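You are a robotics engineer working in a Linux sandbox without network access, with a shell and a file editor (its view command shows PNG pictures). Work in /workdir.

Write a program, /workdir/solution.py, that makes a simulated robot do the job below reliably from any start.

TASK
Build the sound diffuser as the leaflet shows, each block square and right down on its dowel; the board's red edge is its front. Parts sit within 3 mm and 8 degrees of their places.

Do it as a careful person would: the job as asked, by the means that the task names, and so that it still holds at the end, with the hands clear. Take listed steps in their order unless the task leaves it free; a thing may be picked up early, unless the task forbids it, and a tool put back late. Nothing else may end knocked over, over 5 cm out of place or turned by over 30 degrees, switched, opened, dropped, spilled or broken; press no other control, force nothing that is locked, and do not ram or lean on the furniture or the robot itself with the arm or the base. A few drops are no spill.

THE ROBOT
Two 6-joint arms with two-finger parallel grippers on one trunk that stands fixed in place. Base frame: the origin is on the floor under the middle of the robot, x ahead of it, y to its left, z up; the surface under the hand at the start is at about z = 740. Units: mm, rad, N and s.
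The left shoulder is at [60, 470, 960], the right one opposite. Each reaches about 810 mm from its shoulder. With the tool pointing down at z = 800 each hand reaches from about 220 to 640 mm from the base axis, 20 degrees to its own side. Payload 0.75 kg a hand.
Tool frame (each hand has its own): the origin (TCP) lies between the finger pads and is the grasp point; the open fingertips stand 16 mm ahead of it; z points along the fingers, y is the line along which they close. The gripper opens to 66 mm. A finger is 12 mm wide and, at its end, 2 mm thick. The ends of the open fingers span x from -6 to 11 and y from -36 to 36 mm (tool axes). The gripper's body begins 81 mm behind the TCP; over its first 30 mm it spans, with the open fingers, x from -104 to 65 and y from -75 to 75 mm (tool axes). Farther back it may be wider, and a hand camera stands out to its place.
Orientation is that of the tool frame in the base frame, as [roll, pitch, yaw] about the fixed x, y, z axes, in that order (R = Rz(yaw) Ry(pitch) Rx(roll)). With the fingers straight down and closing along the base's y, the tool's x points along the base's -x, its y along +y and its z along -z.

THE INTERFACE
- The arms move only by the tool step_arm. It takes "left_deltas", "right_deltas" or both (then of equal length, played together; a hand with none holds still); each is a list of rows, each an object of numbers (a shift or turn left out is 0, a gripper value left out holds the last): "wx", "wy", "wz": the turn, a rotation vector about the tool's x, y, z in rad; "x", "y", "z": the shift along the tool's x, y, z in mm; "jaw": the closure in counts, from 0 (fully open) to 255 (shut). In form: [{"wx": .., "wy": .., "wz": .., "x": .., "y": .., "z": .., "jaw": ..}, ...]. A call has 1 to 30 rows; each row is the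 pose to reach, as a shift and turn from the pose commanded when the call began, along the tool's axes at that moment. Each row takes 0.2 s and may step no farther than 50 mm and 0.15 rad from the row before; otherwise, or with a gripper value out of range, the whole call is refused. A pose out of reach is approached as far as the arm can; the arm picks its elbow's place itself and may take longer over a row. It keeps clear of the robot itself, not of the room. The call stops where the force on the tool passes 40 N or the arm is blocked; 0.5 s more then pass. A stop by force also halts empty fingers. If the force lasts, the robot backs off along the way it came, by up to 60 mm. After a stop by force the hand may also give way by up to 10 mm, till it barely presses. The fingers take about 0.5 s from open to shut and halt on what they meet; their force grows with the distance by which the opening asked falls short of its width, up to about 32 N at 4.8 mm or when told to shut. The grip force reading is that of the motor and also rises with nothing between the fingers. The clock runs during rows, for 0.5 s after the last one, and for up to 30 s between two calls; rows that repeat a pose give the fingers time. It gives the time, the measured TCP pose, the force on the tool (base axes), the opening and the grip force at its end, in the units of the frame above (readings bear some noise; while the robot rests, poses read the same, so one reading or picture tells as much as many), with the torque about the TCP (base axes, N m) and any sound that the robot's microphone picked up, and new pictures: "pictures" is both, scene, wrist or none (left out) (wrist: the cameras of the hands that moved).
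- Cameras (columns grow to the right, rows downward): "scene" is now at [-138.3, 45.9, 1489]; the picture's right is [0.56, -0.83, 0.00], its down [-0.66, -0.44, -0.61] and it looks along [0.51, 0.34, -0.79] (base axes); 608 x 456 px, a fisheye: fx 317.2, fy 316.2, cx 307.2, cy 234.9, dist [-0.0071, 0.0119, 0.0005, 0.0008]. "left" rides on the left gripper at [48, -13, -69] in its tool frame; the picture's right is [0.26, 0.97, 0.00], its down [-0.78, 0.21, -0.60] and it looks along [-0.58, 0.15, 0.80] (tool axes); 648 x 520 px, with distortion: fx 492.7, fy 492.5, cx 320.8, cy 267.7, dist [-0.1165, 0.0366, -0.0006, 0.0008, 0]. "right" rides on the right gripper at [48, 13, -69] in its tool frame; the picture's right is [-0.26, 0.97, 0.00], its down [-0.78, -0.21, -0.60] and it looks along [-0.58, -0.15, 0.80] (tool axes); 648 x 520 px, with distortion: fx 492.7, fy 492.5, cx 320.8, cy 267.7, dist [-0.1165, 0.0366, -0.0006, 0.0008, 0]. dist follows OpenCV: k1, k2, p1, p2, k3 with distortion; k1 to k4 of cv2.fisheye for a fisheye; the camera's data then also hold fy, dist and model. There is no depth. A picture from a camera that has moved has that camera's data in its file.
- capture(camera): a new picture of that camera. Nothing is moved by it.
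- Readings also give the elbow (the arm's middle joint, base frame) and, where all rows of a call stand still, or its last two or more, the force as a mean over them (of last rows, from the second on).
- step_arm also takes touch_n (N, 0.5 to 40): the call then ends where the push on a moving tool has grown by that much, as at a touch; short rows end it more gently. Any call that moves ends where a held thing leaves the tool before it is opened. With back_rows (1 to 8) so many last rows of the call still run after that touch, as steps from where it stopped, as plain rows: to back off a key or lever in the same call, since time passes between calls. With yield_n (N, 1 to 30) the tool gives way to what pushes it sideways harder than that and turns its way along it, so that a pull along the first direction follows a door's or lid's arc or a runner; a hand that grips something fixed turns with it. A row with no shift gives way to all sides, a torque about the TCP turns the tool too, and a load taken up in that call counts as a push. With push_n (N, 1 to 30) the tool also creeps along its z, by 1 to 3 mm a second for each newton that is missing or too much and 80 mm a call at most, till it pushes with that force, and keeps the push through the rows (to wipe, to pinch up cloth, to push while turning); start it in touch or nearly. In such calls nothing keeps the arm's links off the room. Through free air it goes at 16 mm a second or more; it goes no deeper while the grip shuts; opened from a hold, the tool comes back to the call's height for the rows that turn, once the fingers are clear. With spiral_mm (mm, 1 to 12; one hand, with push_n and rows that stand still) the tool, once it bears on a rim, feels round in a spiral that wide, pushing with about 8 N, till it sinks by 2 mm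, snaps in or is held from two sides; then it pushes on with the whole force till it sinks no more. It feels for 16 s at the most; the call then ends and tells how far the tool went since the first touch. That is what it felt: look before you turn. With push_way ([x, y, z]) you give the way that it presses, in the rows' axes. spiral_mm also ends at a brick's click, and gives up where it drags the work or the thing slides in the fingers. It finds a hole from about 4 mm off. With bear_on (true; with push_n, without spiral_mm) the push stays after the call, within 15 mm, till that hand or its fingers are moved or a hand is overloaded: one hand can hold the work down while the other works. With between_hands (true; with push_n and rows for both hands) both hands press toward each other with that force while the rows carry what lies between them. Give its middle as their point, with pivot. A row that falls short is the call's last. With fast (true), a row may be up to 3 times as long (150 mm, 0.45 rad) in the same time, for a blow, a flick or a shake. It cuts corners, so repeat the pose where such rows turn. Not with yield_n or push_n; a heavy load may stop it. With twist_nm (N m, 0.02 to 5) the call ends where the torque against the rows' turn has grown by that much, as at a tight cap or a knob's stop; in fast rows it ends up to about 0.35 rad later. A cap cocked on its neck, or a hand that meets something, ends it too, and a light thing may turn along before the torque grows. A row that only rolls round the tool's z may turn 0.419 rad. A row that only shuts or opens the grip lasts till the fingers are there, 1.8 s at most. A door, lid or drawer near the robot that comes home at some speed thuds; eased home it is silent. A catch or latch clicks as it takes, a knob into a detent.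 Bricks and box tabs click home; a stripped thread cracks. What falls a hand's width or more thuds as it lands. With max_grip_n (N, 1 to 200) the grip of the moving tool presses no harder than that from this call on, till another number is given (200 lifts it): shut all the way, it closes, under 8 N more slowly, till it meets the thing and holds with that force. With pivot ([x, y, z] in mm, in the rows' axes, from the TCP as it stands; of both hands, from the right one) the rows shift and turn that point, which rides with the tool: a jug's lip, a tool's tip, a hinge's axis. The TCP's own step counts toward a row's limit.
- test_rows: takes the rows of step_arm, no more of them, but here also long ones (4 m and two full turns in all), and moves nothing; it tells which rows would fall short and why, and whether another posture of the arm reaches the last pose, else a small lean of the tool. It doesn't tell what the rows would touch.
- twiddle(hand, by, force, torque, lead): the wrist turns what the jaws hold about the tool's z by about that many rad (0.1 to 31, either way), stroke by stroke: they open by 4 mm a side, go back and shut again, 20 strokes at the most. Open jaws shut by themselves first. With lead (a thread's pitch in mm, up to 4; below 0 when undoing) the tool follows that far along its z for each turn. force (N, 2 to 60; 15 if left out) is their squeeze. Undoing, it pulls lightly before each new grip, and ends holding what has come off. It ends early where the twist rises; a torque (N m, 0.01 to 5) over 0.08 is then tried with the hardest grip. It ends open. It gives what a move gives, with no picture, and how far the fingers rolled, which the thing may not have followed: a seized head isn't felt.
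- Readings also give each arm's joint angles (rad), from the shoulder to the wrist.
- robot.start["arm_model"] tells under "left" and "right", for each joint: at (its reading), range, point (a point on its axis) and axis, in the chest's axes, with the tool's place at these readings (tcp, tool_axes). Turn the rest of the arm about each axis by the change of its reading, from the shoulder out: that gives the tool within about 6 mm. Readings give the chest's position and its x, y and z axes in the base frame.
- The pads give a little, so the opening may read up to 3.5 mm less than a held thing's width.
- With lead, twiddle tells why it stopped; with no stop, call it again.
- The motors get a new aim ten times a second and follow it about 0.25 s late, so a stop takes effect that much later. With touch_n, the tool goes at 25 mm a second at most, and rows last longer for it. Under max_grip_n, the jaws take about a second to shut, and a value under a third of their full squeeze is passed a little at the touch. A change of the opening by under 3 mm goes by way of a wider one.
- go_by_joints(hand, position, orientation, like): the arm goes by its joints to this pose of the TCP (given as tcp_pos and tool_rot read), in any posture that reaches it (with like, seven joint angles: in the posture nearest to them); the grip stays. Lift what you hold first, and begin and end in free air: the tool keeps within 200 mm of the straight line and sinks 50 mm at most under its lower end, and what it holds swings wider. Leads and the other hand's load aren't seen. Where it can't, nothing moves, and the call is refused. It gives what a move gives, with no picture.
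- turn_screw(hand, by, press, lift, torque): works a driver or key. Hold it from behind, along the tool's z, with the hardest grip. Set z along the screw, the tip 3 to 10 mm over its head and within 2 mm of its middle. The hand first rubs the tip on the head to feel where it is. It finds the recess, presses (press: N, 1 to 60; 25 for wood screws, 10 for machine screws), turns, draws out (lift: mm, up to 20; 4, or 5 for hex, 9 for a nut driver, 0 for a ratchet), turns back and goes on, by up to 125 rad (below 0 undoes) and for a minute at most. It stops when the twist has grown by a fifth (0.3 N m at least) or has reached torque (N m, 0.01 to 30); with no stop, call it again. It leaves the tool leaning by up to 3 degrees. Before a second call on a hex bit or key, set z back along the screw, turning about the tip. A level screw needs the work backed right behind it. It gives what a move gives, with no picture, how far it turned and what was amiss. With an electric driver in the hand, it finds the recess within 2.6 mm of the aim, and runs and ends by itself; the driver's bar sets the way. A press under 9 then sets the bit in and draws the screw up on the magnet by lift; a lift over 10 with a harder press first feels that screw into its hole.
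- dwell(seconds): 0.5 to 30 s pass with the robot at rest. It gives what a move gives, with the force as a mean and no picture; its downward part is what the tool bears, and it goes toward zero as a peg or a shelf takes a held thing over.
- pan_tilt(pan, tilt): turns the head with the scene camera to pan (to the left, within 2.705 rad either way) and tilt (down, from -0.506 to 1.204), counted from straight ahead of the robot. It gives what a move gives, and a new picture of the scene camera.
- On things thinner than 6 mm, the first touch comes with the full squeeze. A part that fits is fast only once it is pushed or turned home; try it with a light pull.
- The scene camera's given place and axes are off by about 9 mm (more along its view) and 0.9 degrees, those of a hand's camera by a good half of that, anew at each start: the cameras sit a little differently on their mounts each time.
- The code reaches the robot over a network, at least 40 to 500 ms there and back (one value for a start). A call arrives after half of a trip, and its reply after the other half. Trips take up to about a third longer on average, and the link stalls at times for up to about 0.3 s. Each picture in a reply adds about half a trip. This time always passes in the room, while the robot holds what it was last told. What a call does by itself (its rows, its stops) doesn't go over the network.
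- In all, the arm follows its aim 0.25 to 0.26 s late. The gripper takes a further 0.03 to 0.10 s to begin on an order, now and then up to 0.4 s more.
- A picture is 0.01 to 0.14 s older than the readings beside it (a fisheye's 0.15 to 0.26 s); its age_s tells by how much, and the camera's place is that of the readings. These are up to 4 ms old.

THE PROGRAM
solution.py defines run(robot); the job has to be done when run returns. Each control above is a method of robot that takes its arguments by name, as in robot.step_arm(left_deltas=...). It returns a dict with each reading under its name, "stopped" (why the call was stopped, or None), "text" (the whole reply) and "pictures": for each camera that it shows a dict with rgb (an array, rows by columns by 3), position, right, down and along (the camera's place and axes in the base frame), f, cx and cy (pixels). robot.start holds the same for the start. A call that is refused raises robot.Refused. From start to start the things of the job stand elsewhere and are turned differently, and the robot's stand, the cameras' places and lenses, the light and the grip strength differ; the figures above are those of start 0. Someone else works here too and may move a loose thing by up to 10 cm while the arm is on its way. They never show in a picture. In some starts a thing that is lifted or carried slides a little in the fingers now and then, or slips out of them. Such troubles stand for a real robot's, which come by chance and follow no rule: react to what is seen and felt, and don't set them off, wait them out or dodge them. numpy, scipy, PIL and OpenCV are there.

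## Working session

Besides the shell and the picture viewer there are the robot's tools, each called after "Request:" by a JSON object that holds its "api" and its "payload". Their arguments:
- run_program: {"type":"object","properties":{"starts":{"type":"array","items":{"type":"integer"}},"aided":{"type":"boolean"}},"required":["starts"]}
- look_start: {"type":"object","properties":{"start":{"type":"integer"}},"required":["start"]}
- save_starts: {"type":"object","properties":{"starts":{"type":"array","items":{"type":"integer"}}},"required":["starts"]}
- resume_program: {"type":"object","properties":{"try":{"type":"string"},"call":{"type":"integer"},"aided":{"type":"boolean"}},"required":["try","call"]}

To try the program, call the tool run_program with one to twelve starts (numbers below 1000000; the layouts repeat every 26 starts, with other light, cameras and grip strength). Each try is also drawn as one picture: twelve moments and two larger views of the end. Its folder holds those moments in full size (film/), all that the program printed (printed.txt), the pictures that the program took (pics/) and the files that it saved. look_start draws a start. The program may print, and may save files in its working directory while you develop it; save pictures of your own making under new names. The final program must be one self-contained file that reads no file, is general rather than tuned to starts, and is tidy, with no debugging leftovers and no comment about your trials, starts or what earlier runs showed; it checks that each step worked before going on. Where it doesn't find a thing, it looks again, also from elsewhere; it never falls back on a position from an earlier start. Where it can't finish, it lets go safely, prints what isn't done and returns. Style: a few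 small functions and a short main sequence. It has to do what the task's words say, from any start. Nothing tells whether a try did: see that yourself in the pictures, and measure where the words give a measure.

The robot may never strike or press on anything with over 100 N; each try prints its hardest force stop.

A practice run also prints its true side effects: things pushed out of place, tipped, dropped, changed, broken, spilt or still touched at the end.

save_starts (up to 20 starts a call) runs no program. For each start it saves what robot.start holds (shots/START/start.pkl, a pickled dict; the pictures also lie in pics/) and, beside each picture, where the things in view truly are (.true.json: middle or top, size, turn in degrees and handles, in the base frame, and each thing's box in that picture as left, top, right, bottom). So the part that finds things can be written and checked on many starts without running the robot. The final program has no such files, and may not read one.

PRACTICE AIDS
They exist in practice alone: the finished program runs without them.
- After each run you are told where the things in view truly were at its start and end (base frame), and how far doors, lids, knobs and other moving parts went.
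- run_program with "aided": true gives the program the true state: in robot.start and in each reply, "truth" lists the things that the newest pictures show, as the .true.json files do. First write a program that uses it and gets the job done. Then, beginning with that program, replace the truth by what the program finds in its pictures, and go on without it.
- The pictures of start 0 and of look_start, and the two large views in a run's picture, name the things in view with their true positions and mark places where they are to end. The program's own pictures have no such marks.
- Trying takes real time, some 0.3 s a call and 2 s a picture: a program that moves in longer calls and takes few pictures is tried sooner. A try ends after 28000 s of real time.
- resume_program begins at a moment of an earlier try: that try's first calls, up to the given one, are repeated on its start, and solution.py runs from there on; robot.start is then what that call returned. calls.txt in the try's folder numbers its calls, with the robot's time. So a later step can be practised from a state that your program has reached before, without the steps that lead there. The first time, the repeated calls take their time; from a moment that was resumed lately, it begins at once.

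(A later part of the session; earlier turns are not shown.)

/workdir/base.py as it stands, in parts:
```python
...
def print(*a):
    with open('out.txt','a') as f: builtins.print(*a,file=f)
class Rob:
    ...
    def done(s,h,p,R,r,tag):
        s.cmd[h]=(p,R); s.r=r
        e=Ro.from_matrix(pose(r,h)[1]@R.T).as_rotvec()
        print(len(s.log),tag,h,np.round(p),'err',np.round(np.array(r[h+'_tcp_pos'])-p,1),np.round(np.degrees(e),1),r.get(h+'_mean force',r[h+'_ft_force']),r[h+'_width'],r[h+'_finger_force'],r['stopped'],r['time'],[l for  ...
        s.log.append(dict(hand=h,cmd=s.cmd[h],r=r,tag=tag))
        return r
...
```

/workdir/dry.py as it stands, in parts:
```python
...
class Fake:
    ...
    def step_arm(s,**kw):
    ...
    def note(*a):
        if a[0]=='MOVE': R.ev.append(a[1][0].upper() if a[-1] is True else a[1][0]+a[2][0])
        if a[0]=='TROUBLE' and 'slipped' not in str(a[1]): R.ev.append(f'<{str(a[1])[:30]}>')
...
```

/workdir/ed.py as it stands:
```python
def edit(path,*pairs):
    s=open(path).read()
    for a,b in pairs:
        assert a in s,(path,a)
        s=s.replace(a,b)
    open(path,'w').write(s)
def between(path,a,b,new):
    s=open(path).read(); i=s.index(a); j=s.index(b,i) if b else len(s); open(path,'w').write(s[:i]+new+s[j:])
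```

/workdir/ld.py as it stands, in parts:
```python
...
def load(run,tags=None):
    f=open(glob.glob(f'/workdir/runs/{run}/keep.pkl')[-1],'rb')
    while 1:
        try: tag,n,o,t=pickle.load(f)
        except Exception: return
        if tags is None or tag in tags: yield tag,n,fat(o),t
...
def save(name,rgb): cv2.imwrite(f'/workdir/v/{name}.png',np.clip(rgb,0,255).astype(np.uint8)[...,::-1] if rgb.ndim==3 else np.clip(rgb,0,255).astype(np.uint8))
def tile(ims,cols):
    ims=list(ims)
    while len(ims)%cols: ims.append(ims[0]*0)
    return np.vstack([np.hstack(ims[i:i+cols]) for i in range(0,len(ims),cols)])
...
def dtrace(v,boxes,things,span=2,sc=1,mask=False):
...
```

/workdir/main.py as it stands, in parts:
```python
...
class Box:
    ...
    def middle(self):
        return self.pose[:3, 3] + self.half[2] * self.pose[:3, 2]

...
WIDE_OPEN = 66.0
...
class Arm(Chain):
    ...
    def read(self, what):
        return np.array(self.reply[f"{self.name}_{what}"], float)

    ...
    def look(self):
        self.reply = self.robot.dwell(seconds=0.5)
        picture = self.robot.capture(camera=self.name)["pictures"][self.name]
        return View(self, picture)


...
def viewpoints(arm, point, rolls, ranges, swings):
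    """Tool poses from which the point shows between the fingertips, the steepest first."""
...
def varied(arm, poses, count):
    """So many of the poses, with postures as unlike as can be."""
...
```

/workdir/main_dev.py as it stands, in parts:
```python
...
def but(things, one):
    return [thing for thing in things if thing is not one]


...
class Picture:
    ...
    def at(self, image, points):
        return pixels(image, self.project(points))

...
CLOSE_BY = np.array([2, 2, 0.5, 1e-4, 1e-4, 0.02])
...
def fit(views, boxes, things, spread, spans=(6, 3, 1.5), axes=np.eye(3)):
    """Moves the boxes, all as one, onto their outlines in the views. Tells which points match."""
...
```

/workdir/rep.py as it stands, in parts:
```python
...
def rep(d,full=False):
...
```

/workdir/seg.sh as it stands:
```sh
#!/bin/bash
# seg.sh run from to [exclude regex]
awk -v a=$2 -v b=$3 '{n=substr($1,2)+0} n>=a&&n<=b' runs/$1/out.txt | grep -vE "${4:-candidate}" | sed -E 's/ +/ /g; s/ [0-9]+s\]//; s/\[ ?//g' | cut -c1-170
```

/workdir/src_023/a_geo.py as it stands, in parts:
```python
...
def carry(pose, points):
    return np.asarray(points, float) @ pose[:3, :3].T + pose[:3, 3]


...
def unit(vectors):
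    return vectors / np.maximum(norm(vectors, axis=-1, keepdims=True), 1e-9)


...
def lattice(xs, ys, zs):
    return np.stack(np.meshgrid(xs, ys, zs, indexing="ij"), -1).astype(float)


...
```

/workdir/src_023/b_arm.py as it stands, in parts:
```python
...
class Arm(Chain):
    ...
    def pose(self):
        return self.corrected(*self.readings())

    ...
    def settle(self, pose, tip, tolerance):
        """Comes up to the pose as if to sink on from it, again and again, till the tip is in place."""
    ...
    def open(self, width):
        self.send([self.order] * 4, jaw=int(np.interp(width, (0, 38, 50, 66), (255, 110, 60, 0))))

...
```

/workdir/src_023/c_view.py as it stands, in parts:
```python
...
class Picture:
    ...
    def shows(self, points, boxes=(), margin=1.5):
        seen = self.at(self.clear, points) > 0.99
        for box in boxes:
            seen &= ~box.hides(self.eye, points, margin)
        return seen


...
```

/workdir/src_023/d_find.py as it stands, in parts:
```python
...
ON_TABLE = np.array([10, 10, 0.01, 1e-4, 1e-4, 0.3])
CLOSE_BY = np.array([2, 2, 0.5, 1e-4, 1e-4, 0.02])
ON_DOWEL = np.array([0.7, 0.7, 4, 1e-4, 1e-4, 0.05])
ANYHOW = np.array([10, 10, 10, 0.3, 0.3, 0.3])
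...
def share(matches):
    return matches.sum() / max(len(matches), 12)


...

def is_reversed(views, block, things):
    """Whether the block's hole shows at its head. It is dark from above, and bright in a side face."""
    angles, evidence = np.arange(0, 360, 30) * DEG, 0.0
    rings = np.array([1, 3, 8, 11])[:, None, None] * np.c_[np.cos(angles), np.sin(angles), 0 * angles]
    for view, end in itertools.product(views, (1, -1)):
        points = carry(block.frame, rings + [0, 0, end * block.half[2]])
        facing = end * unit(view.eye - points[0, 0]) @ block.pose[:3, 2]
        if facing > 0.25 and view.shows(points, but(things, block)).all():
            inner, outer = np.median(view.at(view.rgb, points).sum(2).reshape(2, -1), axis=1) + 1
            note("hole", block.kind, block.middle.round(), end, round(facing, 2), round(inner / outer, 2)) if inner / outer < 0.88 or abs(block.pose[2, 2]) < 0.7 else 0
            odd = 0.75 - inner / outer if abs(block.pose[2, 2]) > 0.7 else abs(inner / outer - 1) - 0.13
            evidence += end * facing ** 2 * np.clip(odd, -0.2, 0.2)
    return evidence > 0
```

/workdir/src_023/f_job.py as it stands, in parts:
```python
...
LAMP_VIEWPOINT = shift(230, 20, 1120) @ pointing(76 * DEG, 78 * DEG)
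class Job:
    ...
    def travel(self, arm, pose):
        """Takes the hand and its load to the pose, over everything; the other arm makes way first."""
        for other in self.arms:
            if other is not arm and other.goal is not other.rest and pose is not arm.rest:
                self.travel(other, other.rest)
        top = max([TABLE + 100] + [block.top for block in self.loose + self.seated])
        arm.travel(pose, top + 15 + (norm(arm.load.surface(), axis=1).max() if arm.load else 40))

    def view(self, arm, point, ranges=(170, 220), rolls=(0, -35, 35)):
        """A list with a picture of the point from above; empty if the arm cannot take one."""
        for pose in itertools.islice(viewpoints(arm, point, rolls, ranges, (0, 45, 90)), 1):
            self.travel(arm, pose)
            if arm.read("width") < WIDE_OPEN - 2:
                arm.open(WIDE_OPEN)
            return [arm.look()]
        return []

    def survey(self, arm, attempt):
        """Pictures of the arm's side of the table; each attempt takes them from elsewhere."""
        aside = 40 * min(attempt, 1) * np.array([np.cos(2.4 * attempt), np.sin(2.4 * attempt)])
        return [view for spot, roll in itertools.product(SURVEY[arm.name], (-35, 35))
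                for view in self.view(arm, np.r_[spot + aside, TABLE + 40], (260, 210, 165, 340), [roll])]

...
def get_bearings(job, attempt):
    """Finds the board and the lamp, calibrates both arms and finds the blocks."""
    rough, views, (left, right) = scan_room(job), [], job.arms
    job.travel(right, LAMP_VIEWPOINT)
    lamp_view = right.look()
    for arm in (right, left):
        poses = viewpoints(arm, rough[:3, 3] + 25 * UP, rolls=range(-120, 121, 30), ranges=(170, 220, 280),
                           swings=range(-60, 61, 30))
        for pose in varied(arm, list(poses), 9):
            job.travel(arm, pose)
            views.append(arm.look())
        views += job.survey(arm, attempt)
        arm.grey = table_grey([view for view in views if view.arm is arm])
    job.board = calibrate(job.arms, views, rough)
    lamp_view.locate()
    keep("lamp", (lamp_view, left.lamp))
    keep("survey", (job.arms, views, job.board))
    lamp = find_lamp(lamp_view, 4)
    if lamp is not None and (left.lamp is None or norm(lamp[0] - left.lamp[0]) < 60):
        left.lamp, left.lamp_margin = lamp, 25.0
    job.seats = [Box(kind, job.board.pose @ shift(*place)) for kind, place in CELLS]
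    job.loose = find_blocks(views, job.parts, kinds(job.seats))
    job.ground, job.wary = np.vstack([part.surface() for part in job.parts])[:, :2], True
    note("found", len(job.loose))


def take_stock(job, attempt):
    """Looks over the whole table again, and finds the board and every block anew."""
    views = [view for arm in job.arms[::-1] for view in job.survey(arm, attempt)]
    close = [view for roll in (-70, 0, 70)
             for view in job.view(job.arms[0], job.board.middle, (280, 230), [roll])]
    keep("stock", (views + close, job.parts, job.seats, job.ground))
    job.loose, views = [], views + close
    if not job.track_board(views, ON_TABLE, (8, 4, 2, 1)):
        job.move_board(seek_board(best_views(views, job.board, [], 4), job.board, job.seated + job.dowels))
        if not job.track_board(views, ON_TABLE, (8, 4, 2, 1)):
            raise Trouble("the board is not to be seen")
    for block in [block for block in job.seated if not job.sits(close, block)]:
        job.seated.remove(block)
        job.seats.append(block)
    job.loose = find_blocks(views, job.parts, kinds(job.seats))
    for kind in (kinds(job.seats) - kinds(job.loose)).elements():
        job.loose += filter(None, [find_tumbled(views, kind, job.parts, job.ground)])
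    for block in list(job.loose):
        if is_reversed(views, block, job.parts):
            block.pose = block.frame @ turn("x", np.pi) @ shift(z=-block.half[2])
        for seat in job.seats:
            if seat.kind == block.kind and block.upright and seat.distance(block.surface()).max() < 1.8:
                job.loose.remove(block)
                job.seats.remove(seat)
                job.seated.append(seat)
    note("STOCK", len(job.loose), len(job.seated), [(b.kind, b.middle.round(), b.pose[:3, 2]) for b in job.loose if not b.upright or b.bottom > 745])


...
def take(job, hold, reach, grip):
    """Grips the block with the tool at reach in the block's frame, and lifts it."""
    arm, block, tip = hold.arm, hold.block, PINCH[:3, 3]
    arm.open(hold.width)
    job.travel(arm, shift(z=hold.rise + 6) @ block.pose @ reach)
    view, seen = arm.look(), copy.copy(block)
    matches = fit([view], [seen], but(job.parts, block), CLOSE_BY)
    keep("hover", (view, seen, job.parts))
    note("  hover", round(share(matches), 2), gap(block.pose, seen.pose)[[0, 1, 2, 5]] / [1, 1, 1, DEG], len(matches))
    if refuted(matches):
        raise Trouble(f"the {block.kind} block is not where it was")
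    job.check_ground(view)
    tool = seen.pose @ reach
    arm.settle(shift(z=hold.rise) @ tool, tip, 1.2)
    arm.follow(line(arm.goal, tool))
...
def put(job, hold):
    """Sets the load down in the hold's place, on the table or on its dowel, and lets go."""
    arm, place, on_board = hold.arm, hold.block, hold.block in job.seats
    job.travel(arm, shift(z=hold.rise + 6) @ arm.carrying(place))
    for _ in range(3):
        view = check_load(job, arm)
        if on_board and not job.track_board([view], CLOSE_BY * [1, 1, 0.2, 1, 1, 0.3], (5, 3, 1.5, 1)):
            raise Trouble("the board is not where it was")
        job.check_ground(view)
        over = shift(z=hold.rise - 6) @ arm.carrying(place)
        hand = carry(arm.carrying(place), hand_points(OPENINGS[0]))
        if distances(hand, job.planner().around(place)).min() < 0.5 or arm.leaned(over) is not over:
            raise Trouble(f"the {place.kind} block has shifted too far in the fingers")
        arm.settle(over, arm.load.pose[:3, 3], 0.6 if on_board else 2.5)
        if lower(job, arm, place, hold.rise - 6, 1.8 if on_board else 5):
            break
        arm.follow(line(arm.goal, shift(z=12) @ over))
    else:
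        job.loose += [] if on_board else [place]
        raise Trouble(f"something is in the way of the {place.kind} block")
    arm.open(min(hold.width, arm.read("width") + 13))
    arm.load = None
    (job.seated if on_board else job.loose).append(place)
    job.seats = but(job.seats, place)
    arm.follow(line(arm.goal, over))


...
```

```bash
cd /workdir && ./seg.sh 023_start221 940 1018 'settle|candidate' | cut -c1-100 | head -60; grep hole runs/023_start228/out.txt | head -12 | awk '{printf "%s %s:%s/%s  ",$1,$(NF-2),$(NF-1),$NF}'; echo; ./seg.sh 023_start228 1221 1232
```

```text
941 board 0.91 0.21 -0.35 -0. 0.14] 392
941 seated 1.0 0.3 -0.11 0.19 -0.05] 33 teal
941 MOVE brown left (array(484., -9., 790.]), 24, 2.6, 60.0), (array(552., 114., 808.]), 24, 5.3, 52
944 pre 1.0 0.13 0.14 -0. ]
948 hover 1.0 0.5 0.25 0.37 0.02] 48
950 down 0.02 -0.02 3.6 ]
955 load 0.8 37.1 -0.88 -3.16 0.32] 2
958 load 0.92 37.1 0.1 0.01 0.08] 2
958 board 0.98 0.16 0.28 -0. 0.03] 45
966 lower 77 -0.6 0.56 0.32] 0.8 0.2 2. ]
967 lower 70 0.06 -0.6 0.81] 1.6 -0.8 1.9]
968 lower 63 -0.47 -0.33 0.99] 1.2 0.1 2. ]
969 lower 56 0.21 -1.48 0.68] 0.8 -0.3 1.6]
970 lower 49 -0.01 -1.86 1.17] 0.3 -0.1 5.2]
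971 lower 42 1.06 1.53 -1.06] 0. 0.5 1. ]
972 lower 35 0.04 1.53 -0.07] -0.2 0.8 1.8]
973 lower 28 -0.31 0.48 0.02] 1.8 -1.1 0.6]
974 lower 21 -0.21 0.1 3.32] 0.6 -1.6 4.5]
975 lower 14 3.88 -0.94 9.48] 2.2 -0.6 8.1]
977 load 0.78 37.1 4.47 -2.4 3.18] 2
978 sway 1.42 0.95 23.35] -3.1 1.7 2.2]
980 load 0.88 37.1 4.1 -2.61 3.44] 2
981 sway -0.34 1.23 23.33] -3.5 3.4 4.1]
983 load 0.78 37.1 2.98 -1.34 2.11] 3
984 sway 1.49 1.35 22.15] -2.3 3. 4.8]
986 load 0.79 37.1 2.82 -2.03 2.19] 2
987 sway 0.79 0.13 22.22] -3.6 4.5 4.7]
989 load 0.74 37.1 7.7 -8.12 8.05] 45
992 load 0.91 37.1 -0.74 1.1 -0.96] 2
992 board 1.0 -0.35 0.09 -0. -0.02] 28
999 lower 77 0.24 0.48 -0.22] 0.7 -0.9 1.1]
1000 lower 70 0.69 0.1 0.61] -0.2 -0.5 1. ]
1001 lower 63 0.37 -0.32 -0.08] 1.3 -0.4 2.2]
1002 lower 56 -0.74 -0.12 1.11] 0.4 -0.8 1.5]
1003 lower 49 0.57 -0.36 0.4 ] 1. -0.2 0.6]
1004 lower 42 -1. 0.02 0.36] 1.3 -0.7 0.8]
1005 lower 35 -0.75 -0.65 0.77] 0.3 -0.2 1.1]
1006 lower 28 -0.39 -0.48 0.58] -0.1 -0.2 1.4]
1007 lower 21 -0.33 -1.11 -0.75] -0.3 -0.6 1.4]
1008 lower 14 0.4 0.27 -0.59] 1.2 -1.6 2.3]
1009 lower 5 0.6 0.23 0.78] 0. -0.7 1.7]
1010 lower 0 0.26 0.25 0.48] -0.7 -1.7 7.3]
1012 load 0.94 37.1 0.5 -0.54 0.52] 2
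1018 board 0.94 -0.02 0.07 -0. -0. ] 441
1018 seated 1.0 0.1 -0.32 0.38 -0.12] 36 brown
1018 MOVE brown left (array(640., 278., 790.]), 24, 2.8, 60.0), (array(591., 194., 808.]), 24, 4.1, 
[627 -1:0.53/1.05  [627 -1:0.68/1.08  [627 -1:0.33/1.1  [627 -1:0.43/1.39  [739 1:1.0/0.16  [837 1:0.96/0.2  [837 1:0.98/0.3  [837 1:0.94/0.29  [837 1:0.96/0.29  
1225 pre 0.95 0.25 0.21 0. ]
1229 hover 0.29 -0.77 0.14 0.03 -0.27] 34
1229 TROUBLE the brown block is not where it was
```

```bash
cd /workdir && grep -A3 "MOVE brown left" runs/023_start228/out.txt | tail -14 | grep -E "MOVE|hover" | cut -c1-150; cat > t3.py <<'E'
from ld import *
ims=[]
for tag,n,o,t in load('023_start228',('hover',)):
    if n==1229 or 1336<n<1345:
        v,b,parts=o; ims.append(dtrace(v,[b],[p for p in parts if norm(p.middle-b.middle)>9],3,.7,True))
save('a',tile(ims[:2],2))
ims=[]; D=[]
for run in ['021_start1002','021_start1005','021_start1006','022_start1005','023_start228']:
    views=None; done=[]
    for tag,n,o,t in load(run,('stock','state')):
        if tag=='stock': views=o[0]; continue
        if views is None: continue
        arms,board,loose,seats,seated,ground=o; parts=[board]+loose+seated
        for b in loose:
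            if abs(b.pose[2,2])>.5 or any(norm(b.middle-d)<4 for d in done): continue
            done.append(b.middle); tk=np.arange(-16,16.1,.5); patch=lattice(tk,tk,[0])[:,:,0]
            for end in (1,-1):
                out=[]
                for v in views:
                    P=carry(b.frame,patch+[0,0,end*b.half[2]]); f=end*unit(v.eye-P[32,32])@b.pose[:3,2]
                    if f>.3 and v.shows(P[12:53:10,12:53:10],but(parts,b)).all(): out.append((f,v.at(v.rgb,P)))
                out.sort(key=lambda x:-x[0]); D.append((run,n,b.kind,end,out))
        views=None
pickle.dump(D,open('/tmp/faces.pkl','wb'))
for d in D:
    row=[x[1]*110/np.median(x[1].mean(2)) for x in d[4][:6]]; ims+=row+[np.zeros((65,65,3))]*(7-len(row))
save('holes',tile(ims,14))
E
python3 t3.py
```

```text
[1218 2499s] MOVE brown left [(array([654.,   1., 790.]), 54, 4.9, 60.0), (array([392., -66., 790.]), 54, 5.5, 60.0)] False
[1229 2531s]   hover 0.29 [-0.77  0.14  0.03 -0.27] 34
[1329 2762s] MOVE brown left [(array([654.,   1., 790.]), 54, 4.9, 60.0), (array([392., -66., 790.]), 54, 5.5, 60.0)] False
[1340 2793s]   hover 0.97 [0.29 0.27 0.62 0.12] 33
[1358 2824s] MOVE brown left [(array([392., -66., 790.]), 18, 2.2, 60.0), (array([509., 154., 809.]), 18, 4.3, 60.0)] True
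[1366 2843s]   hover 1.0 [ 0.31 -0.37  0.53 -0.11] 40
```

View /workdir/v/a.png

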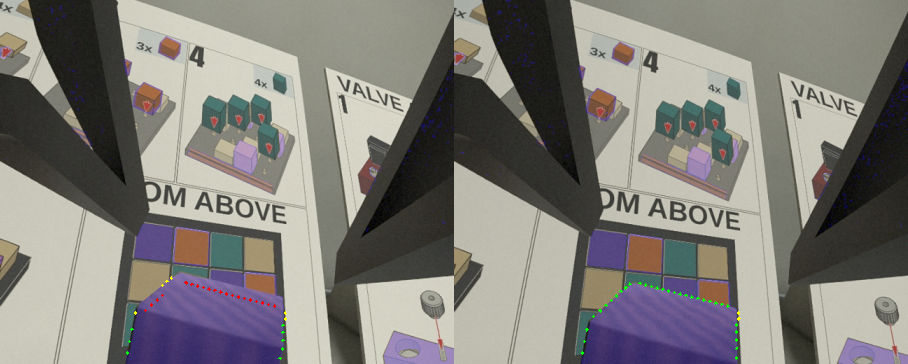

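View /workdir/v/holes.png

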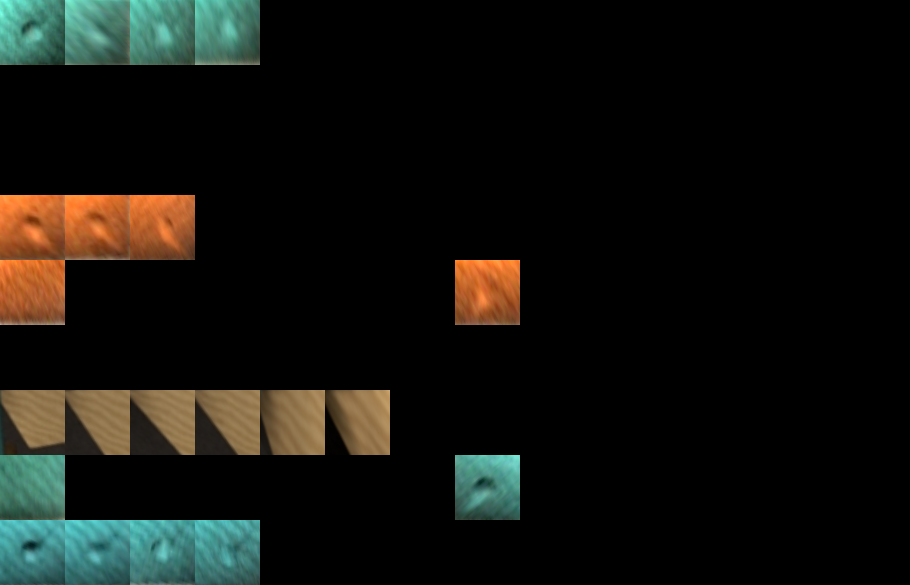

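```bash
cd /workdir && cat > t3.py <<'E'
from ld import *
def rough(im):
    g=ndimage.gaussian_filter(np.log(im.sum(2)+10)[14:51:2,14:51:2],1.2)[3:-3,3:-3]; return round(float(np.ptp(g)),2)
for d in pickle.load(open('/tmp/faces.pkl','rb')):
    if d[4]: print(d[:4],[(round(float(f),1),rough(im)) for f,im in d[4][:6]])
R=collections.defaultdict(list); tk=np.arange(-16,16.1,.5); patch=lattice(tk,tk,[0])[:,:,0]
for run in ['021_start1002','021_start1006','023_start228','023_start221','023_start214','023_start216','023_start226']:
    views=None
    for tag,n,o,t in load(run,('stock','state')):
        if tag=='stock': views=o[0]; continue
        if views is None: continue
        arms,board,loose,seats,seated,ground=o; parts=[board]+loose+seated
        for b in loose:
            if abs(b.pose[2,2])<.99: continue
            end=np.sign(b.pose[2,2])
            for v in views:
                P=carry(b.frame,patch+[0,0,end*b.half[2]]); f=end*unit(v.eye-P[32,32])@b.pose[:3,2]
                if f>.3 and v.shows(P[14:51:9,14:51:9],but(parts,b)).all(): R[b.kind,end].append(rough(v.at(v.rgb,P)))
        views=None
for k,v in R.items(): print(k,len(v),np.percentile(v,[0,5,50,95,99,100]))
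E
python3 t3.py; cat > t2.py <<'E'
from ld import *
A=[]
for d in sorted(glob.glob('runs/023*')):
    for tag,n,(v,b,parts),t in load(d[5:],('hover',)):
        b0=min(parts,key=lambda p:norm(p.middle-b.middle)); r=[]
        for sp,spans in ((CLOSE_BY,(6,3,1.5)),(CLOSE_BY*[1,1,3,1,1,1],(9,5,3,2))):
            s=copy.copy(b0); r+=[share(fit([v],[s],but(parts,b0),sp,spans)),*(s.middle-b0.middle)]
        A.append(r)
        if min(r[0],r[4])<.8 or norm(np.subtract(r[1:4],r[5:]))>1.5: print(d[5:],n,np.array(r))
A=np.array(A); print(len(A),A.mean(0),A.std(0))
E
python3 t2.py
```

```text
('021_start1002', 1051, 'teal', 1) [(0.6, 0.67), (0.4, 0.55), (0.3, 0.43), (0.3, 0.51)]
('021_start1006', 765, 'orange', 1) [(0.6, 0.7), (0.5, 0.49), (0.3, 0.35)]
('021_start1006', 1142, 'orange', 1) [(0.3, 0.19)]
('021_start1006', 1142, 'orange', -1) [(0.3, 0.42)]
('022_start1005', 1497, 'cream', 1) [(0.8, 0.63), (0.7, 1.13), (0.7, 1.33), (0.6, 1.26), (0.6, 0.24), (0.3, 0.56)]
('022_start1005', 2275, 'teal', 1) [(0.5, 0.27)]
('022_start1005', 2275, 'teal', -1) [(0.4, 0.85)]
('023_start228', 627, 'teal', 1) [(0.7, 1.11), (0.5, 0.6), (0.4, 0.49), (0.3, 0.45)]
('teal', np.float64(1.0)) 493 [0.08 0.1  0.14 0.25 0.48 0.54]
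('brown', np.float64(1.0)) 746 [0.08 0.1  0.13 0.21 0.32 0.55]
('cream', np.float64(1.0)) 58 [0.07 0.07 0.1  0.15 0.21 0.24]
('orange', np.float64(1.0)) 212 [0.06 0.08 0.11 0.18 0.22 0.23]
('cream', np.float64(-1.0)) 8 [0.83 0.85 0.95 1.68 1.75 1.77]
('teal', np.float64(-1.0)) 9 [0.98 1.07 1.47 1.89 1.95 1.96]
('orange', np.float64(-1.0)) 15 [0.57 0.62 1.28 1.96 2.25 2.32]
023_start214 181 [0.01 0.61 0.54 0.02 0.01 0.56 0.49 0.14]
023_start215 344 [ 0.79 -0.09  0.46  0.36  0.8  -0.1   0.4   0.51]
023_start225 411 [0.75 0.54 0.45 0.3  0.75 0.45 0.43 0.49]
023_start228 356 [ 0.73 -0.54  0.36  0.39  0.73 -0.54  0.29  0.54]
023_start228 1229 [ 0.29 -0.77  0.14  0.03  1.    0.86  0.01  3.19]
170 [ 0.97  0.17 -0.05  0.41  0.97  0.08 -0.04  0.58] [0.1  0.43 0.4  0.21 0.09 0.4  0.36 0.34]
```

```bash
cd /workdir && python3 - <<'E'
from ed import *
between('src/d_find.py','def is_reversed(',None,'''def is_reversed(views, block, things):
    """Whether the block's hole, a spot of light and shade, shows at its head rather than at its foot."""
    ticks, evidence = np.arange(-9, 10), 0.0
    for view, end in itertools.product(views, (1, -1)):
        points = carry(block.frame, lattice(ticks, ticks, [end * block.half[2]])[:, :, 0])
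        facing = end * unit(view.eye - points[9, 9]) @ block.pose[:3, 2]
        if facing > 0.3 and view.shows(points, but(things, block)).all():
            face = ndimage.gaussian_filter(np.log(view.at(view.rgb, points).sum(2) + 10), 1.2)[3:-3, 3:-3]
            note("hole", block.kind, block.middle.round(), end, round(facing, 2), round(np.ptp(face), 2)) if np.ptp(face) > 0.5 or abs(block.pose[2, 2]) < 0.7 else 0
            evidence += end * facing * np.clip(np.ptp(face) - 0.2 - 0.4 * facing, -0.3, 0.3)
    return evidence > 0


''')
edit('src/f_job.py',("but(job.parts, block), CLOSE_BY)","but(job.parts, block), CLOSE_BY, (9, 5, 3, 2))"),
("CLOSE_BY * [1, 1, 0.2, 1, 1, 0.3]","BARELY"),
("""        for pose in itertools.islice(viewpoints(arm, point, rolls, ranges, (0, 45, 90)), 1):
            self.travel(arm, pose)
            if arm.read("width") < WIDE_OPEN - 2:
                arm.open(WIDE_OPEN)
            return [arm.look()]
        return []
""","""        poses = viewpoints(arm, point, rolls, ranges, (0, 45, 90))
        return [self.look(arm, pose) for pose in itertools.islice(poses, 1)]

    def view_end(self, block):
        \"\"\"A list with the best picture that can be had of an end face of a lying block.\"\"\"
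        choices = [(arm, pose) for arm in self.arms
                   for pose in viewpoints(arm, block.middle, (0, -70, 70), (200, 250), range(-180, 180, 30))]
        choices.sort(key=lambda choice: -abs(unit(choice[1][:3, 3] - block.middle) @ block.pose[:3, 2]))
        return [self.look(*choice) for choice in choices[:1]]
"""),("""    def view(self, arm, point""","""    def look(self, arm, pose):
        self.travel(arm, pose)
        if arm.read("width") < WIDE_OPEN - 2:
            arm.open(WIDE_OPEN)
        return arm.look()

    def view(self, arm, point"""),
("""    job.travel(right, LAMP_VIEWPOINT)
    lamp_view = right.look()
""","""    lamp_view = job.look(right, LAMP_VIEWPOINT)
"""),("""        for pose in varied(arm, list(poses), 9):
            job.travel(arm, pose)
            views.append(arm.look())
        views += job.survey(arm, attempt)
""","""        views += [job.look(arm, pose) for pose in varied(arm, list(poses), 9)] + job.survey(arm, attempt)
"""),
("""        if is_reversed(views, block, job.parts):
""","""        if abs(block.pose[2, 2]) < 0.5:
            views += job.view_end(block)
        if is_reversed(views, block, job.parts):
"""))
edit('src/d_find.py',("CLOSE_BY = np.array([2, 2, 0.5, 1e-4, 1e-4, 0.02])\n","CLOSE_BY = np.array([2, 2, 1.5, 1e-4, 1e-4, 0.02])\nBARELY = np.array([2, 2, 0.1, 1e-4, 1e-4, 0.006])\n"))
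E
./mk.sh; awk 'length>110{print length": "$0}' main.py; OMP_NUM_THREADS=1 python3 dry.py 0.15 29 32 36 42| sed -E 's/ cpu.* \{/ {/' | cut -c1-300; cat > chk.py <<'E'
"""check end truth pasted in runs/*/ (if present)"""
E
rm chk.py; ls runs/023_start214; head -c 600 runs/023_start214/printed.txt
```

```text
29 ok 3221s {'lamp': (-1.49, [], 0), 'load': (0.93, ['build', 'put', 'lower', 'follow'], 13)}
32 ok 1993s {'arms': (33.36, ['build', 'put', 'travel', 'travel'], 23)}
36 ok 2150s {'lamp': (-5.38, [], 0)}
42 ok 2645s {}
calls.txt
film
film.png
keep.pkl
main_used.py
out.txt
pics
printed.txt
rec.pkl
solution.py
Taking stock again: the cream block is not where it was.
Taking stock again: the right arm: stopped in row 26 (right hand): the held thing left the tool; the commanded pose is now the measured one.
```

```bash
cd /workdir; df -h . | tail -1; du -sh runs; cat > rp.sh <<'E'
#!/bin/bash
# only eventful moves
python3 rep.py "$@" | sed -E 's/array//g; s/\[[0-9]+ [0-9]+s\] //g; s/ ?down\[[^]]*\]//g; s/REPLY step_arm[^T]*TROUBLE/TROUBLE/g; s/: the held thing left[^S)]*/ LEFT /g; s/ ?slide[0-3]\[ ?-?[0-5] +-?[0-5] +-?[0-3]\]//g; s/ (load|board)0.[678][0-9]?//g; s/ board0.0//g; s/ settle(9|1[0-3])//g; s/ sway[0-8]([ )])/\1/g; s/ moved[34]//g; s/\(@[0-9]+\)//g; s/ [COTBcotb][lr]?[0-9]+ / /g; s/ [COTBcotb][lr]?[0-9]+ / /g; s/ [COTBcotb][lr]?[0-9]+ / /g; s/ [COTBcotb][lr]?[0-9]+ / /g; s/ [COTBcotb][lr]?[0-9]+ / /g; s/the (left|right) arm: stopped in //g' | cut -c1-1800
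E
chmod +x rp.sh
```

```text
/dev/vda        252G   11G   71G  14% /
9.2G	runs
```

Request:
{"api": "run_program", "payload": {"starts": [229,233,234,236,237,238,239,244]}}

```text
start 229: the program ran to its end; ended at 2639 s after 1160 calls; force stops 0; side effects: none; picture: runs/024_start229/film.png
truly, at the start (base frame, mm): dowelled board middle [538.0, 120.0, 755.0], turned -88.0 degrees; short cream block middle [402.0, 284.0, 752.0], turned 70.0 degrees; short cream block middle [395.0, -4.0, 752.0], turned -118.0 degrees; short cream block middle [371.0, -95.0, 752.0], turned -50.0 degrees; short cream block middle [467.0, 325.0, 752.0], turned -107.0 degrees; teal block middle [348.0, 190.0, 777.0], turned -87.0 degrees; teal block middle [359.0, 110.0, 777.0], turned -66.0 degrees; orange block middle [465.0, -32.0, 765.0], turned -105.0 degrees; teal block middle [585.0, 377.0, 777.0], turned -83.0 degrees; teal block middle [509.0, 258.0, 777.0], turned -115.0 degrees; tall brown block middle [539.0, -29.0, 790.0], turned -99.0 degrees; orange block middle [479.0, -102.0, 765.0], turned -108.0 degrees; orange block middle [667.0, 367.0, 765.0], turned 47.0 degrees; tall brown block middle [656.0, 279.0, 790.0], turned -48.0 degrees; tall brown block middle [671.0, -16.0, 790.0], turned -93.0 degrees; tall brown block middle [657.0, -104.0, 790.0], turned -66.0 degrees
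truly, at the end (base frame, mm): dowelled board middle [538.0, 121.0, 755.0], turned -88.0 degrees; short cream block middle [519.0, 100.0, 770.0], turned 92.0 degrees; short cream block middle [477.0, 139.0, 770.0], turned -178.0 degrees; short cream block middle [600.0, 63.0, 770.0], turned 2.0 degrees; short cream block middle [555.0, 182.0, 770.0], turned -88.0 degrees; teal block middle [557.0, 142.0, 795.0], turned -88.0 degrees; teal block middle [520.0, 60.0, 795.0], turned 2.0 degrees; orange block middle [560.0, 62.0, 783.0], turned -88.0 degrees; teal block middle [515.0, 180.0, 795.0], turned 2.0 degrees; teal block middle [598.0, 103.0, 795.0], turned -178.0 degrees; tall brown block middle [595.0, 183.0, 808.0], turned -88.0 degrees; orange block middle [597.0, 143.0, 783.0], turned 91.0 degrees; orange block middle [479.0, 99.0, 783.0], turned -87.0 degrees; tall brown block middle [559.0, 102.0, 808.0], turned 2.0 degrees; tall brown block middle [517.0, 140.0, 808.0], turned -88.0 degrees; tall brown block middle [480.0, 59.0, 808.0], turned 2.0 degrees
Taking stock again: the orange block is not where it was.
Taking stock again: the brown block is not where it was.

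start 233: the program ran to its end; ended at 1649 s after 941 calls; force stops 0; side effects: none; picture: runs/024_start233/film.png
truly, at the start (base frame, mm): dowelled board middle [476.0, 137.0, 755.0], turned 86.0 degrees; short cream block middle [392.0, 289.0, 752.0], turned -119.0 degrees; short cream block middle [407.0, -11.0, 752.0], turned -113.0 degrees; short cream block middle [337.0, -59.0, 752.0], turned -78.0 degrees; short cream block middle [481.0, 344.0, 752.0], turned -93.0 degrees; teal block middle [476.0, 277.0, 777.0], turned -40.0 degrees; teal block middle [481.0, -2.0, 777.0], turned -108.0 degrees; orange block middle [448.0, -116.0, 765.0], turned -164.0 degrees; teal block middle [562.0, 342.0, 777.0], turned -85.0 degrees; teal block middle [611.0, 185.0, 777.0], turned -100.0 degrees; tall brown block middle [552.0, -19.0, 790.0], turned -106.0 degrees; orange block middle [559.0, -110.0, 765.0], turned -81.0 degrees; orange block middle [619.0, 379.0, 765.0], turned -86.0 degrees; tall brown block middle [612.0, 277.0, 790.0], turned -86.0 degrees; tall brown block middle [614.0, -16.0, 790.0], turned -81.0 degrees; tall brown block middle [614.0, -176.0, 790.0], turned -84.0 degrees
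truly, at the end (base frame, mm): dowelled board middle [472.0, 141.0, 755.0], turned 85.0 degrees; short cream block middle [447.0, 83.0, 770.0], turned -94.0 degrees; short cream block middle [530.0, 116.0, 770.0], turned -95.0 degrees; short cream block middle [494.0, 159.0, 770.0], turned -5.0 degrees; short cream block middle [417.0, 205.0, 770.0], turned -5.0 degrees; teal block middle [450.0, 123.0, 795.0], turned -5.0 degrees; teal block middle [414.0, 166.0, 795.0], turned 176.0 degrees; orange block middle [533.0, 156.0, 783.0], turned -5.0 degrees; teal block middle [487.0, 79.0, 795.0], turned -94.0 degrees; teal block middle [497.0, 199.0, 795.0], turned -95.0 degrees; tall brown block middle [537.0, 195.0, 808.0], turned -95.0 degrees; orange block middle [411.0, 126.0, 783.0], turned -4.0 degrees; orange block middle [457.0, 202.0, 783.0], turned -94.0 degrees; tall brown block middle [490.0, 119.0, 808.0], turned -95.0 degrees; tall brown block middle [454.0, 163.0, 808.0], turned 85.0 degrees; tall brown block middle [407.0, 86.0, 808.0], turned -4.0 degrees

start 234: the program ran to its end; ended at 2306 s after 1141 calls; force stops 0; side effects: none; picture: runs/024_start234/film.png
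truly, at the start (base frame, mm): dowelled board middle [552.0, 134.0, 755.0], turned -87.0 degrees; short cream block middle [404.0, 267.0, 752.0], turned 38.0 degrees; short cream block middle [360.0, -19.0, 752.0], turned -31.0 degrees; short cream block middle [353.0, -86.0, 752.0], turned -87.0 degrees; short cream block middle [426.0, 342.0, 752.0], turned -115.0 degrees; teal block middle [475.0, 273.0, 777.0], turned -75.0 degrees; teal block middle [383.0, 84.0, 777.0], turned -94.0 degrees; orange block middle [474.0, -31.0, 765.0], turned -119.0 degrees; teal block middle [591.0, 336.0, 777.0], turned -122.0 degrees; teal block middle [540.0, 273.0, 777.0], turned -89.0 degrees; tall brown block middle [554.0, -14.0, 790.0], turned -73.0 degrees; orange block middle [437.0, -109.0, 765.0], turned -95.0 degrees; orange block middle [699.0, 375.0, 765.0], turned -132.0 degrees; tall brown block middle [683.0, 271.0, 790.0], turned 33.0 degrees; tall brown block middle [614.0, -20.0, 790.0], turned -82.0 degrees; tall brown block middle [619.0, -140.0, 790.0], turned -94.0 degrees
truly, at the end (base frame, mm): dowelled board middle [552.0, 134.0, 755.0], turned -87.0 degrees; short cream block middle [534.0, 113.0, 770.0], turned 3.0 degrees; short cream block middle [491.0, 151.0, 770.0], turned -87.0 degrees; short cream block middle [616.0, 78.0, 770.0], turned -87.0 degrees; short cream block middle [569.0, 195.0, 770.0], turned -87.0 degrees; teal block middle [571.0, 155.0, 795.0], turned -87.0 degrees; teal block middle [613.0, 118.0, 795.0], turned -87.0 degrees; orange block middle [611.0, 158.0, 783.0], turned -87.0 degrees; teal block middle [529.0, 193.0, 795.0], turned -87.0 degrees; teal block middle [536.0, 74.0, 795.0], turned -87.0 degrees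; tall brown block middle [609.0, 198.0, 808.0], turned 3.0 degrees; orange block middle [576.0, 76.0, 783.0], turned -87.0 degrees; orange block middle [494.0, 111.0, 783.0], turned -177.0 degrees; tall brown block middle [574.0, 115.0, 808.0], turned 93.0 degrees; tall brown block middle [531.0, 153.0, 808.0], turned -86.0 degrees; tall brown block middle [496.0, 71.0, 808.0], turned 3.0 degrees
Taking stock again: the fingers met something.
Taking stock again: the fingers met something.

start 236: the program ran to its end; ended at 1534 s after 917 calls; force stops 0; side effects: none; picture: runs/024_start236/film.png
truly, at the start (base frame, mm): dowelled board middle [514.0, 137.0, 755.0], turned -4.0 degrees; short cream block middle [310.0, 285.0, 752.0], turned 58.0 degrees; short cream block middle [337.0, 73.0, 752.0], turned 127.0 degrees; short cream block middle [292.0, -39.0, 752.0], turned -1.0 degrees; short cream block middle [479.0, 346.0, 752.0], turned -84.0 degrees; teal block middle [300.0, 155.0, 777.0], turned -62.0 degrees; teal block middle [410.0, -13.0, 777.0], turned -98.0 degrees; orange block middle [416.0, -90.0, 765.0], turned -108.0 degrees; teal block middle [377.0, 279.0, 777.0], turned -89.0 degrees; teal block middle [467.0, 279.0, 777.0], turned -98.0 degrees; tall brown block middle [471.0, -11.0, 790.0], turned -107.0 degrees; orange block middle [561.0, -124.0, 765.0], turned -88.0 degrees; orange block middle [650.0, 224.0, 765.0], turned -85.0 degrees; tall brown block middle [568.0, 293.0, 790.0], turned -91.0 degrees; tall brown block middle [643.0, -9.0, 790.0], turned -103.0 degrees; tall brown block middle [573.0, -37.0, 790.0], turned -96.0 degrees
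truly, at the end (base frame, mm): dowelled board middle [511.0, 140.0, 755.0], turned -4.0 degrees; short cream block middle [487.0, 81.0, 770.0], turned 86.0 degrees; short cream block middle [575.0, 195.0, 770.0], turned 176.0 degrees; short cream block middle [530.0, 118.0, 770.0], turned 86.0 degrees; short cream block middle [453.0, 163.0, 770.0], turned -94.0 degrees; teal block middle [535.0, 198.0, 795.0], turned -5.0 degrees; teal block middle [493.0, 161.0, 795.0], turned -94.0 degrees; orange block middle [572.0, 155.0, 783.0], turned 176.0 degrees; teal block middle [450.0, 124.0, 795.0], turned -94.0 degrees; teal block middle [570.0, 116.0, 795.0], turned -94.0 degrees; tall brown block middle [567.0, 75.0, 808.0], turned -94.0 degrees; orange block middle [495.0, 201.0, 783.0], turned -5.0 degrees; orange block middle [527.0, 78.0, 783.0], turned -94.0 degrees; tall brown block middle [490.0, 121.0, 808.0], turned -94.0 degrees; tall brown block middle [533.0, 158.0, 808.0], turned -4.0 degrees; tall brown block middle [455.0, 204.0, 808.0], turned -94.0 degrees

start 237: the program ran to its end; ended at 2224 s after 1218 calls; force stops 0; side effects: none; picture: runs/024_start237/film.png
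truly, at the start (base frame, mm): dowelled board middle [512.0, 137.0, 755.0], turned -90.0 degrees; short cream block middle [358.0, 242.0, 752.0], turned -98.0 degrees; short cream block middle [302.0, 47.0, 752.0], turned -102.0 degrees; short cream block middle [355.0, -75.0, 752.0], turned -70.0 degrees; short cream block middle [287.0, 316.0, 752.0], turned -119.0 degrees; teal block middle [364.0, 157.0, 777.0], turned -80.0 degrees; teal block middle [305.0, 108.0, 777.0], turned -92.0 degrees; orange block middle [548.0, 0.0, 765.0], turned -78.0 degrees; teal block middle [548.0, 350.0, 777.0], turned -95.0 degrees; teal block middle [419.0, 265.0, 777.0], turned -80.0 degrees; tall brown block middle [477.0, -4.0, 790.0], turned -68.0 degrees; orange block middle [429.0, -124.0, 765.0], turned -57.0 degrees; orange block middle [491.0, 293.0, 765.0], turned 176.0 degrees; tall brown block middle [640.0, 177.0, 790.0], turned -84.0 degrees; tall brown block middle [614.0, -8.0, 790.0], turned -69.0 degrees; tall brown block middle [607.0, -88.0, 790.0], turned -91.0 degrees
truly, at the end (base frame, mm): dowelled board middle [510.0, 137.0, 755.0], turned -91.0 degrees; short cream block middle [450.0, 158.0, 770.0], turned -91.0 degrees; short cream block middle [490.0, 117.0, 770.0], turned 0.0 degrees; short cream block middle [569.0, 76.0, 770.0], turned -1.0 degrees; short cream block middle [531.0, 197.0, 770.0], turned -91.0 degrees; teal block middle [530.0, 157.0, 795.0], turned -1.0 degrees; teal block middle [489.0, 77.0, 795.0], turned 0.0 degrees; orange block middle [450.0, 118.0, 783.0], turned 179.0 degrees; teal block middle [490.0, 197.0, 795.0], turned 179.0 degrees; teal block middle [570.0, 117.0, 795.0], turned -91.0 degrees; tall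 brown block middle [530.0, 117.0, 808.0], turned -1.0 degrees; orange block middle [529.0, 77.0, 783.0], turned -91.0 degrees; orange block middle [570.0, 156.0, 783.0], turned 89.0 degrees; tall brown block middle [571.0, 196.0, 808.0], turned -1.0 degrees; tall brown block middle [490.0, 158.0, 808.0], turned 89.0 degrees; tall brown block middle [449.0, 78.0, 808.0], turned -1.0 degrees
Taking stock again: the cream block is not where it was.
Taking stock again: the left arm: stopped in row 9 (left hand): the held thing left the tool; the commanded pose is now the measured one.
Taking stock again: the left arm: stopped in row 25 (left hand): the held thing left the tool; the commanded pose is now the measured one.

start 238: the program ran to its end; ended at 1814 s after 1002 calls; force stops 0; side effects: none; picture: runs/024_start238/film.png
truly, at the start (base frame, mm): dowelled board middle [527.0, 143.0, 755.0], turned -87.0 degrees; short cream block middle [393.0, 275.0, 752.0], turned 85.0 degrees; short cream block middle [383.0, -28.0, 752.0], turned -82.0 degrees; short cream block middle [392.0, -112.0, 752.0], turned -107.0 degrees; short cream block middle [405.0, 340.0, 752.0], turned -126.0 degrees; teal block middle [381.0, 168.0, 777.0], turned -78.0 degrees; teal block middle [351.0, 56.0, 777.0], turned -109.0 degrees; orange block middle [444.0, -32.0, 765.0], turned -98.0 degrees; teal block middle [484.0, 279.0, 777.0], turned -92.0 degrees; teal block middle [602.0, 275.0, 777.0], turned -101.0 degrees; tall brown block middle [561.0, -10.0, 790.0], turned -71.0 degrees; orange block middle [545.0, -121.0, 765.0], turned -86.0 degrees; orange block middle [653.0, 353.0, 765.0], turned 21.0 degrees; tall brown block middle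 [662.0, 123.0, 790.0], turned -161.0 degrees; tall brown block middle [632.0, -2.0, 790.0], turned -68.0 degrees; tall brown block middle [643.0, -89.0, 790.0], turned -109.0 degrees
truly, at the end (base frame, mm): dowelled board middle [524.0, 144.0, 755.0], turned -88.0 degrees; short cream block middle [505.0, 123.0, 770.0], turned -178.0 degrees; short cream block middle [586.0, 86.0, 770.0], turned -88.0 degrees; short cream block middle [463.0, 161.0, 770.0], turned 2.0 degrees; short cream block middle [542.0, 204.0, 770.0], turned -88.0 degrees; teal block middle [543.0, 165.0, 795.0], turned 2.0 degrees; teal block middle [585.0, 126.0, 795.0], turned -88.0 degrees; orange block middle [583.0, 166.0, 783.0], turned -88.0 degrees; teal block middle [502.0, 203.0, 795.0], turned -88.0 degrees; teal block middle [506.0, 83.0, 795.0], turned -88.0 degrees; tall brown block middle [544.0, 125.0, 808.0], turned 2.0 degrees; orange block middle [465.0, 121.0, 783.0], turned 93.0 degrees; orange block middle [546.0, 84.0, 783.0], turned 2.0 degrees; tall brown block middle [467.0, 81.0, 808.0], turned 2.0 degrees; tall brown block middle [581.0, 206.0, 808.0], turned -88.0 degrees; tall brown block middle [503.0, 163.0, 808.0], turned -87.0 degrees
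Taking stock again: the right arm: stopped in row 8 (right hand): the held thing left the tool; the commanded pose is now the measured one.

start 239: the program ran to its end; ended at 1525 s after 814 calls; force stops 0; side effects: none; picture: runs/024_start239/film.png
truly, at the start (base frame, mm): dowelled board middle [384.0, 172.0, 755.0], turned -6.0 degrees; short cream block middle [363.0, 317.0, 752.0], turned -116.0 degrees; short cream block middle [300.0, 34.0, 752.0], turned -89.0 degrees; short cream block middle [330.0, -49.0, 752.0], turned -90.0 degrees; short cream block middle [396.0, 397.0, 752.0], turned -96.0 degrees; teal block middle [433.0, 324.0, 777.0], turned -91.0 degrees; teal block middle [387.0, 33.0, 777.0], turned -96.0 degrees; orange block middle [398.0, -29.0, 765.0], turned -82.0 degrees; teal block middle [483.0, 387.0, 777.0], turned -96.0 degrees; teal block middle [614.0, 289.0, 777.0], turned -111.0 degrees; tall brown block middle [569.0, 110.0, 790.0], turned -131.0 degrees; orange block middle [515.0, -26.0, 765.0], turned -85.0 degrees; orange block middle [545.0, 351.0, 765.0], turned -86.0 degrees; tall brown block middle [540.0, 260.0, 790.0], turned -66.0 degrees; tall brown block middle [573.0, 36.0, 790.0], turned -112.0 degrees; tall brown block middle [609.0, -130.0, 790.0], turned 142.0 degrees
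truly, at the end (base frame, mm): dowelled board middle [381.0, 174.0, 755.0], turned -5.0 degrees; short cream block middle [446.0, 228.0, 770.0], turned -96.0 degrees; short cream block middle [399.0, 152.0, 770.0], turned -5.0 degrees; short cream block middle [356.0, 116.0, 770.0], turned -95.0 degrees; short cream block middle [323.0, 199.0, 770.0], turned -95.0 degrees; teal block middle [363.0, 196.0, 795.0], turned 175.0 degrees; teal block middle [439.0, 149.0, 795.0], turned -95.0 degrees; orange block middle [395.0, 112.0, 783.0], turned -5.0 degrees; teal block middle [319.0, 159.0, 795.0], turned 175.0 degrees; teal block middle [406.0, 232.0, 795.0], turned 175.0 degrees; tall brown block middle [403.0, 192.0, 808.0], turned -95.0 degrees; orange block middle [443.0, 188.0, 783.0], turned -95.0 degrees; orange block middle [366.0, 235.0, 783.0], turned 175.0 degrees; tall brown block middle [435.0, 109.0, 808.0], turned -95.0 degrees; tall brown block middle [359.0, 156.0, 808.0], turned -95.0 degrees; tall brown block middle [326.0, 239.0, 808.0], turned 175.0 degrees

start 244: the program ran to its end; ended at 1770 s after 928 calls; force stops 0; side effects: none; picture: runs/024_start244/film.png
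truly, at the start (base frame, mm): dowelled board middle [526.0, 124.0, 755.0], turned -87.0 degrees; short cream block middle [386.0, 266.0, 752.0], turned -93.0 degrees; short cream block middle [373.0, 19.0, 752.0], turned 50.0 degrees; short cream block middle [401.0, -91.0, 752.0], turned 54.0 degrees; short cream block middle [473.0, 336.0, 752.0], turned -73.0 degrees; teal block middle [442.0, 275.0, 777.0], turned -93.0 degrees; teal block middle [454.0, -19.0, 777.0], turned -111.0 degrees; orange block middle [470.0, -116.0, 765.0], turned -102.0 degrees; teal block middle [541.0, 337.0, 777.0], turned -84.0 degrees; teal block middle [543.0, 262.0, 777.0], turned 21.0 degrees; tall brown block middle [527.0, -23.0, 790.0], turned -124.0 degrees; orange block middle [551.0, -119.0, 765.0], turned -65.0 degrees; orange block middle [623.0, 347.0, 765.0], turned -79.0 degrees; tall brown block middle [632.0, 280.0, 790.0], turned -124.0 degrees; tall brown block middle [627.0, -7.0, 790.0], turned -86.0 degrees; tall brown block middle [617.0, -85.0, 790.0], turned -85.0 degrees
truly, at the end (base frame, mm): dowelled board middle [523.0, 127.0, 755.0], turned -88.0 degrees; short cream block middle [540.0, 188.0, 770.0], turned -88.0 degrees; short cream block middle [504.0, 106.0, 770.0], turned 93.0 degrees; short cream block middle [585.0, 70.0, 770.0], turned 3.0 degrees; short cream block middle [462.0, 145.0, 770.0], turned -88.0 degrees; teal block middle [505.0, 67.0, 795.0], turned -87.0 degrees; teal block middle [584.0, 110.0, 795.0], turned -87.0 degrees; orange block middle [582.0, 150.0, 783.0], turned -88.0 degrees; teal block middle [500.0, 186.0, 795.0], turned 3.0 degrees; teal block middle [542.0, 148.0, 795.0], turned 2.0 degrees; tall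 brown block middle [580.0, 190.0, 808.0], turned -87.0 degrees; orange block middle [464.0, 105.0, 783.0], turned 3.0 degrees; orange block middle [545.0, 68.0, 783.0], turned -87.0 degrees; tall brown block middle [543.0, 108.0, 808.0], turned -87.0 degrees; tall brown block middle [502.0, 146.0, 808.0], turned 93.0 degrees; tall brown block middle [465.0, 65.0, 808.0], turned -87.0 degrees
```

```bash
cd /workdir; ./rp.sh 024
```

```text
024_start229 C36(@179 bmove4) or6(@383 hover0.0 TROUBLE the orange block is not where it was STOCK 10 5 []) br60(@978 slide0[-3 -2  4]) B12(@1004 moved6 TROUBLE the brown block is not where it was STOCK 1 14 []) real 1528 cpu 104
024_start233 real 1102 cpu 73
024_start234 C36(@180 bmove3) C6(@280 TROUBLE the fingers met something STOCK 12 3 []) B18(@978 TROUBLE the fingers met something STOCK 1 14 []) real 1427 cpu 95
024_start236 real 1091 cpu 74
024_start237 C0(@248 hover0.0 TROUBLE the cream block is not where it was STOCK 12 3 []) tl18(@427 slide1[-3  7  0]) O0(@519 slide1[0 8 0]) B12(@894 TROUBLE row 9 (left hand) LEFT STOCK 1 14 [('brown', ([299., 148., 759.]), ([-0.9 , -0.43,  0.  ]))]) bl6(@1017 TROUBLE row 25 (left hand) LEFT STOCK 1 14 [('brown', ([330., 150., 759.]), ([-0.09, -1.  ,  0.  ]))]) real 1405 cpu 116
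024_start238 B36(@621 board0.17) br54(@806 TROUBLE row 8 (right hand) LEFT STOCK 1 14 []) real 1204 cpu 80
024_start239 real 1025 cpu 64
024_start244 C12(@282 board0.58) B12(@682 load0.54 sway76,1) real 1187 cpu 73
```

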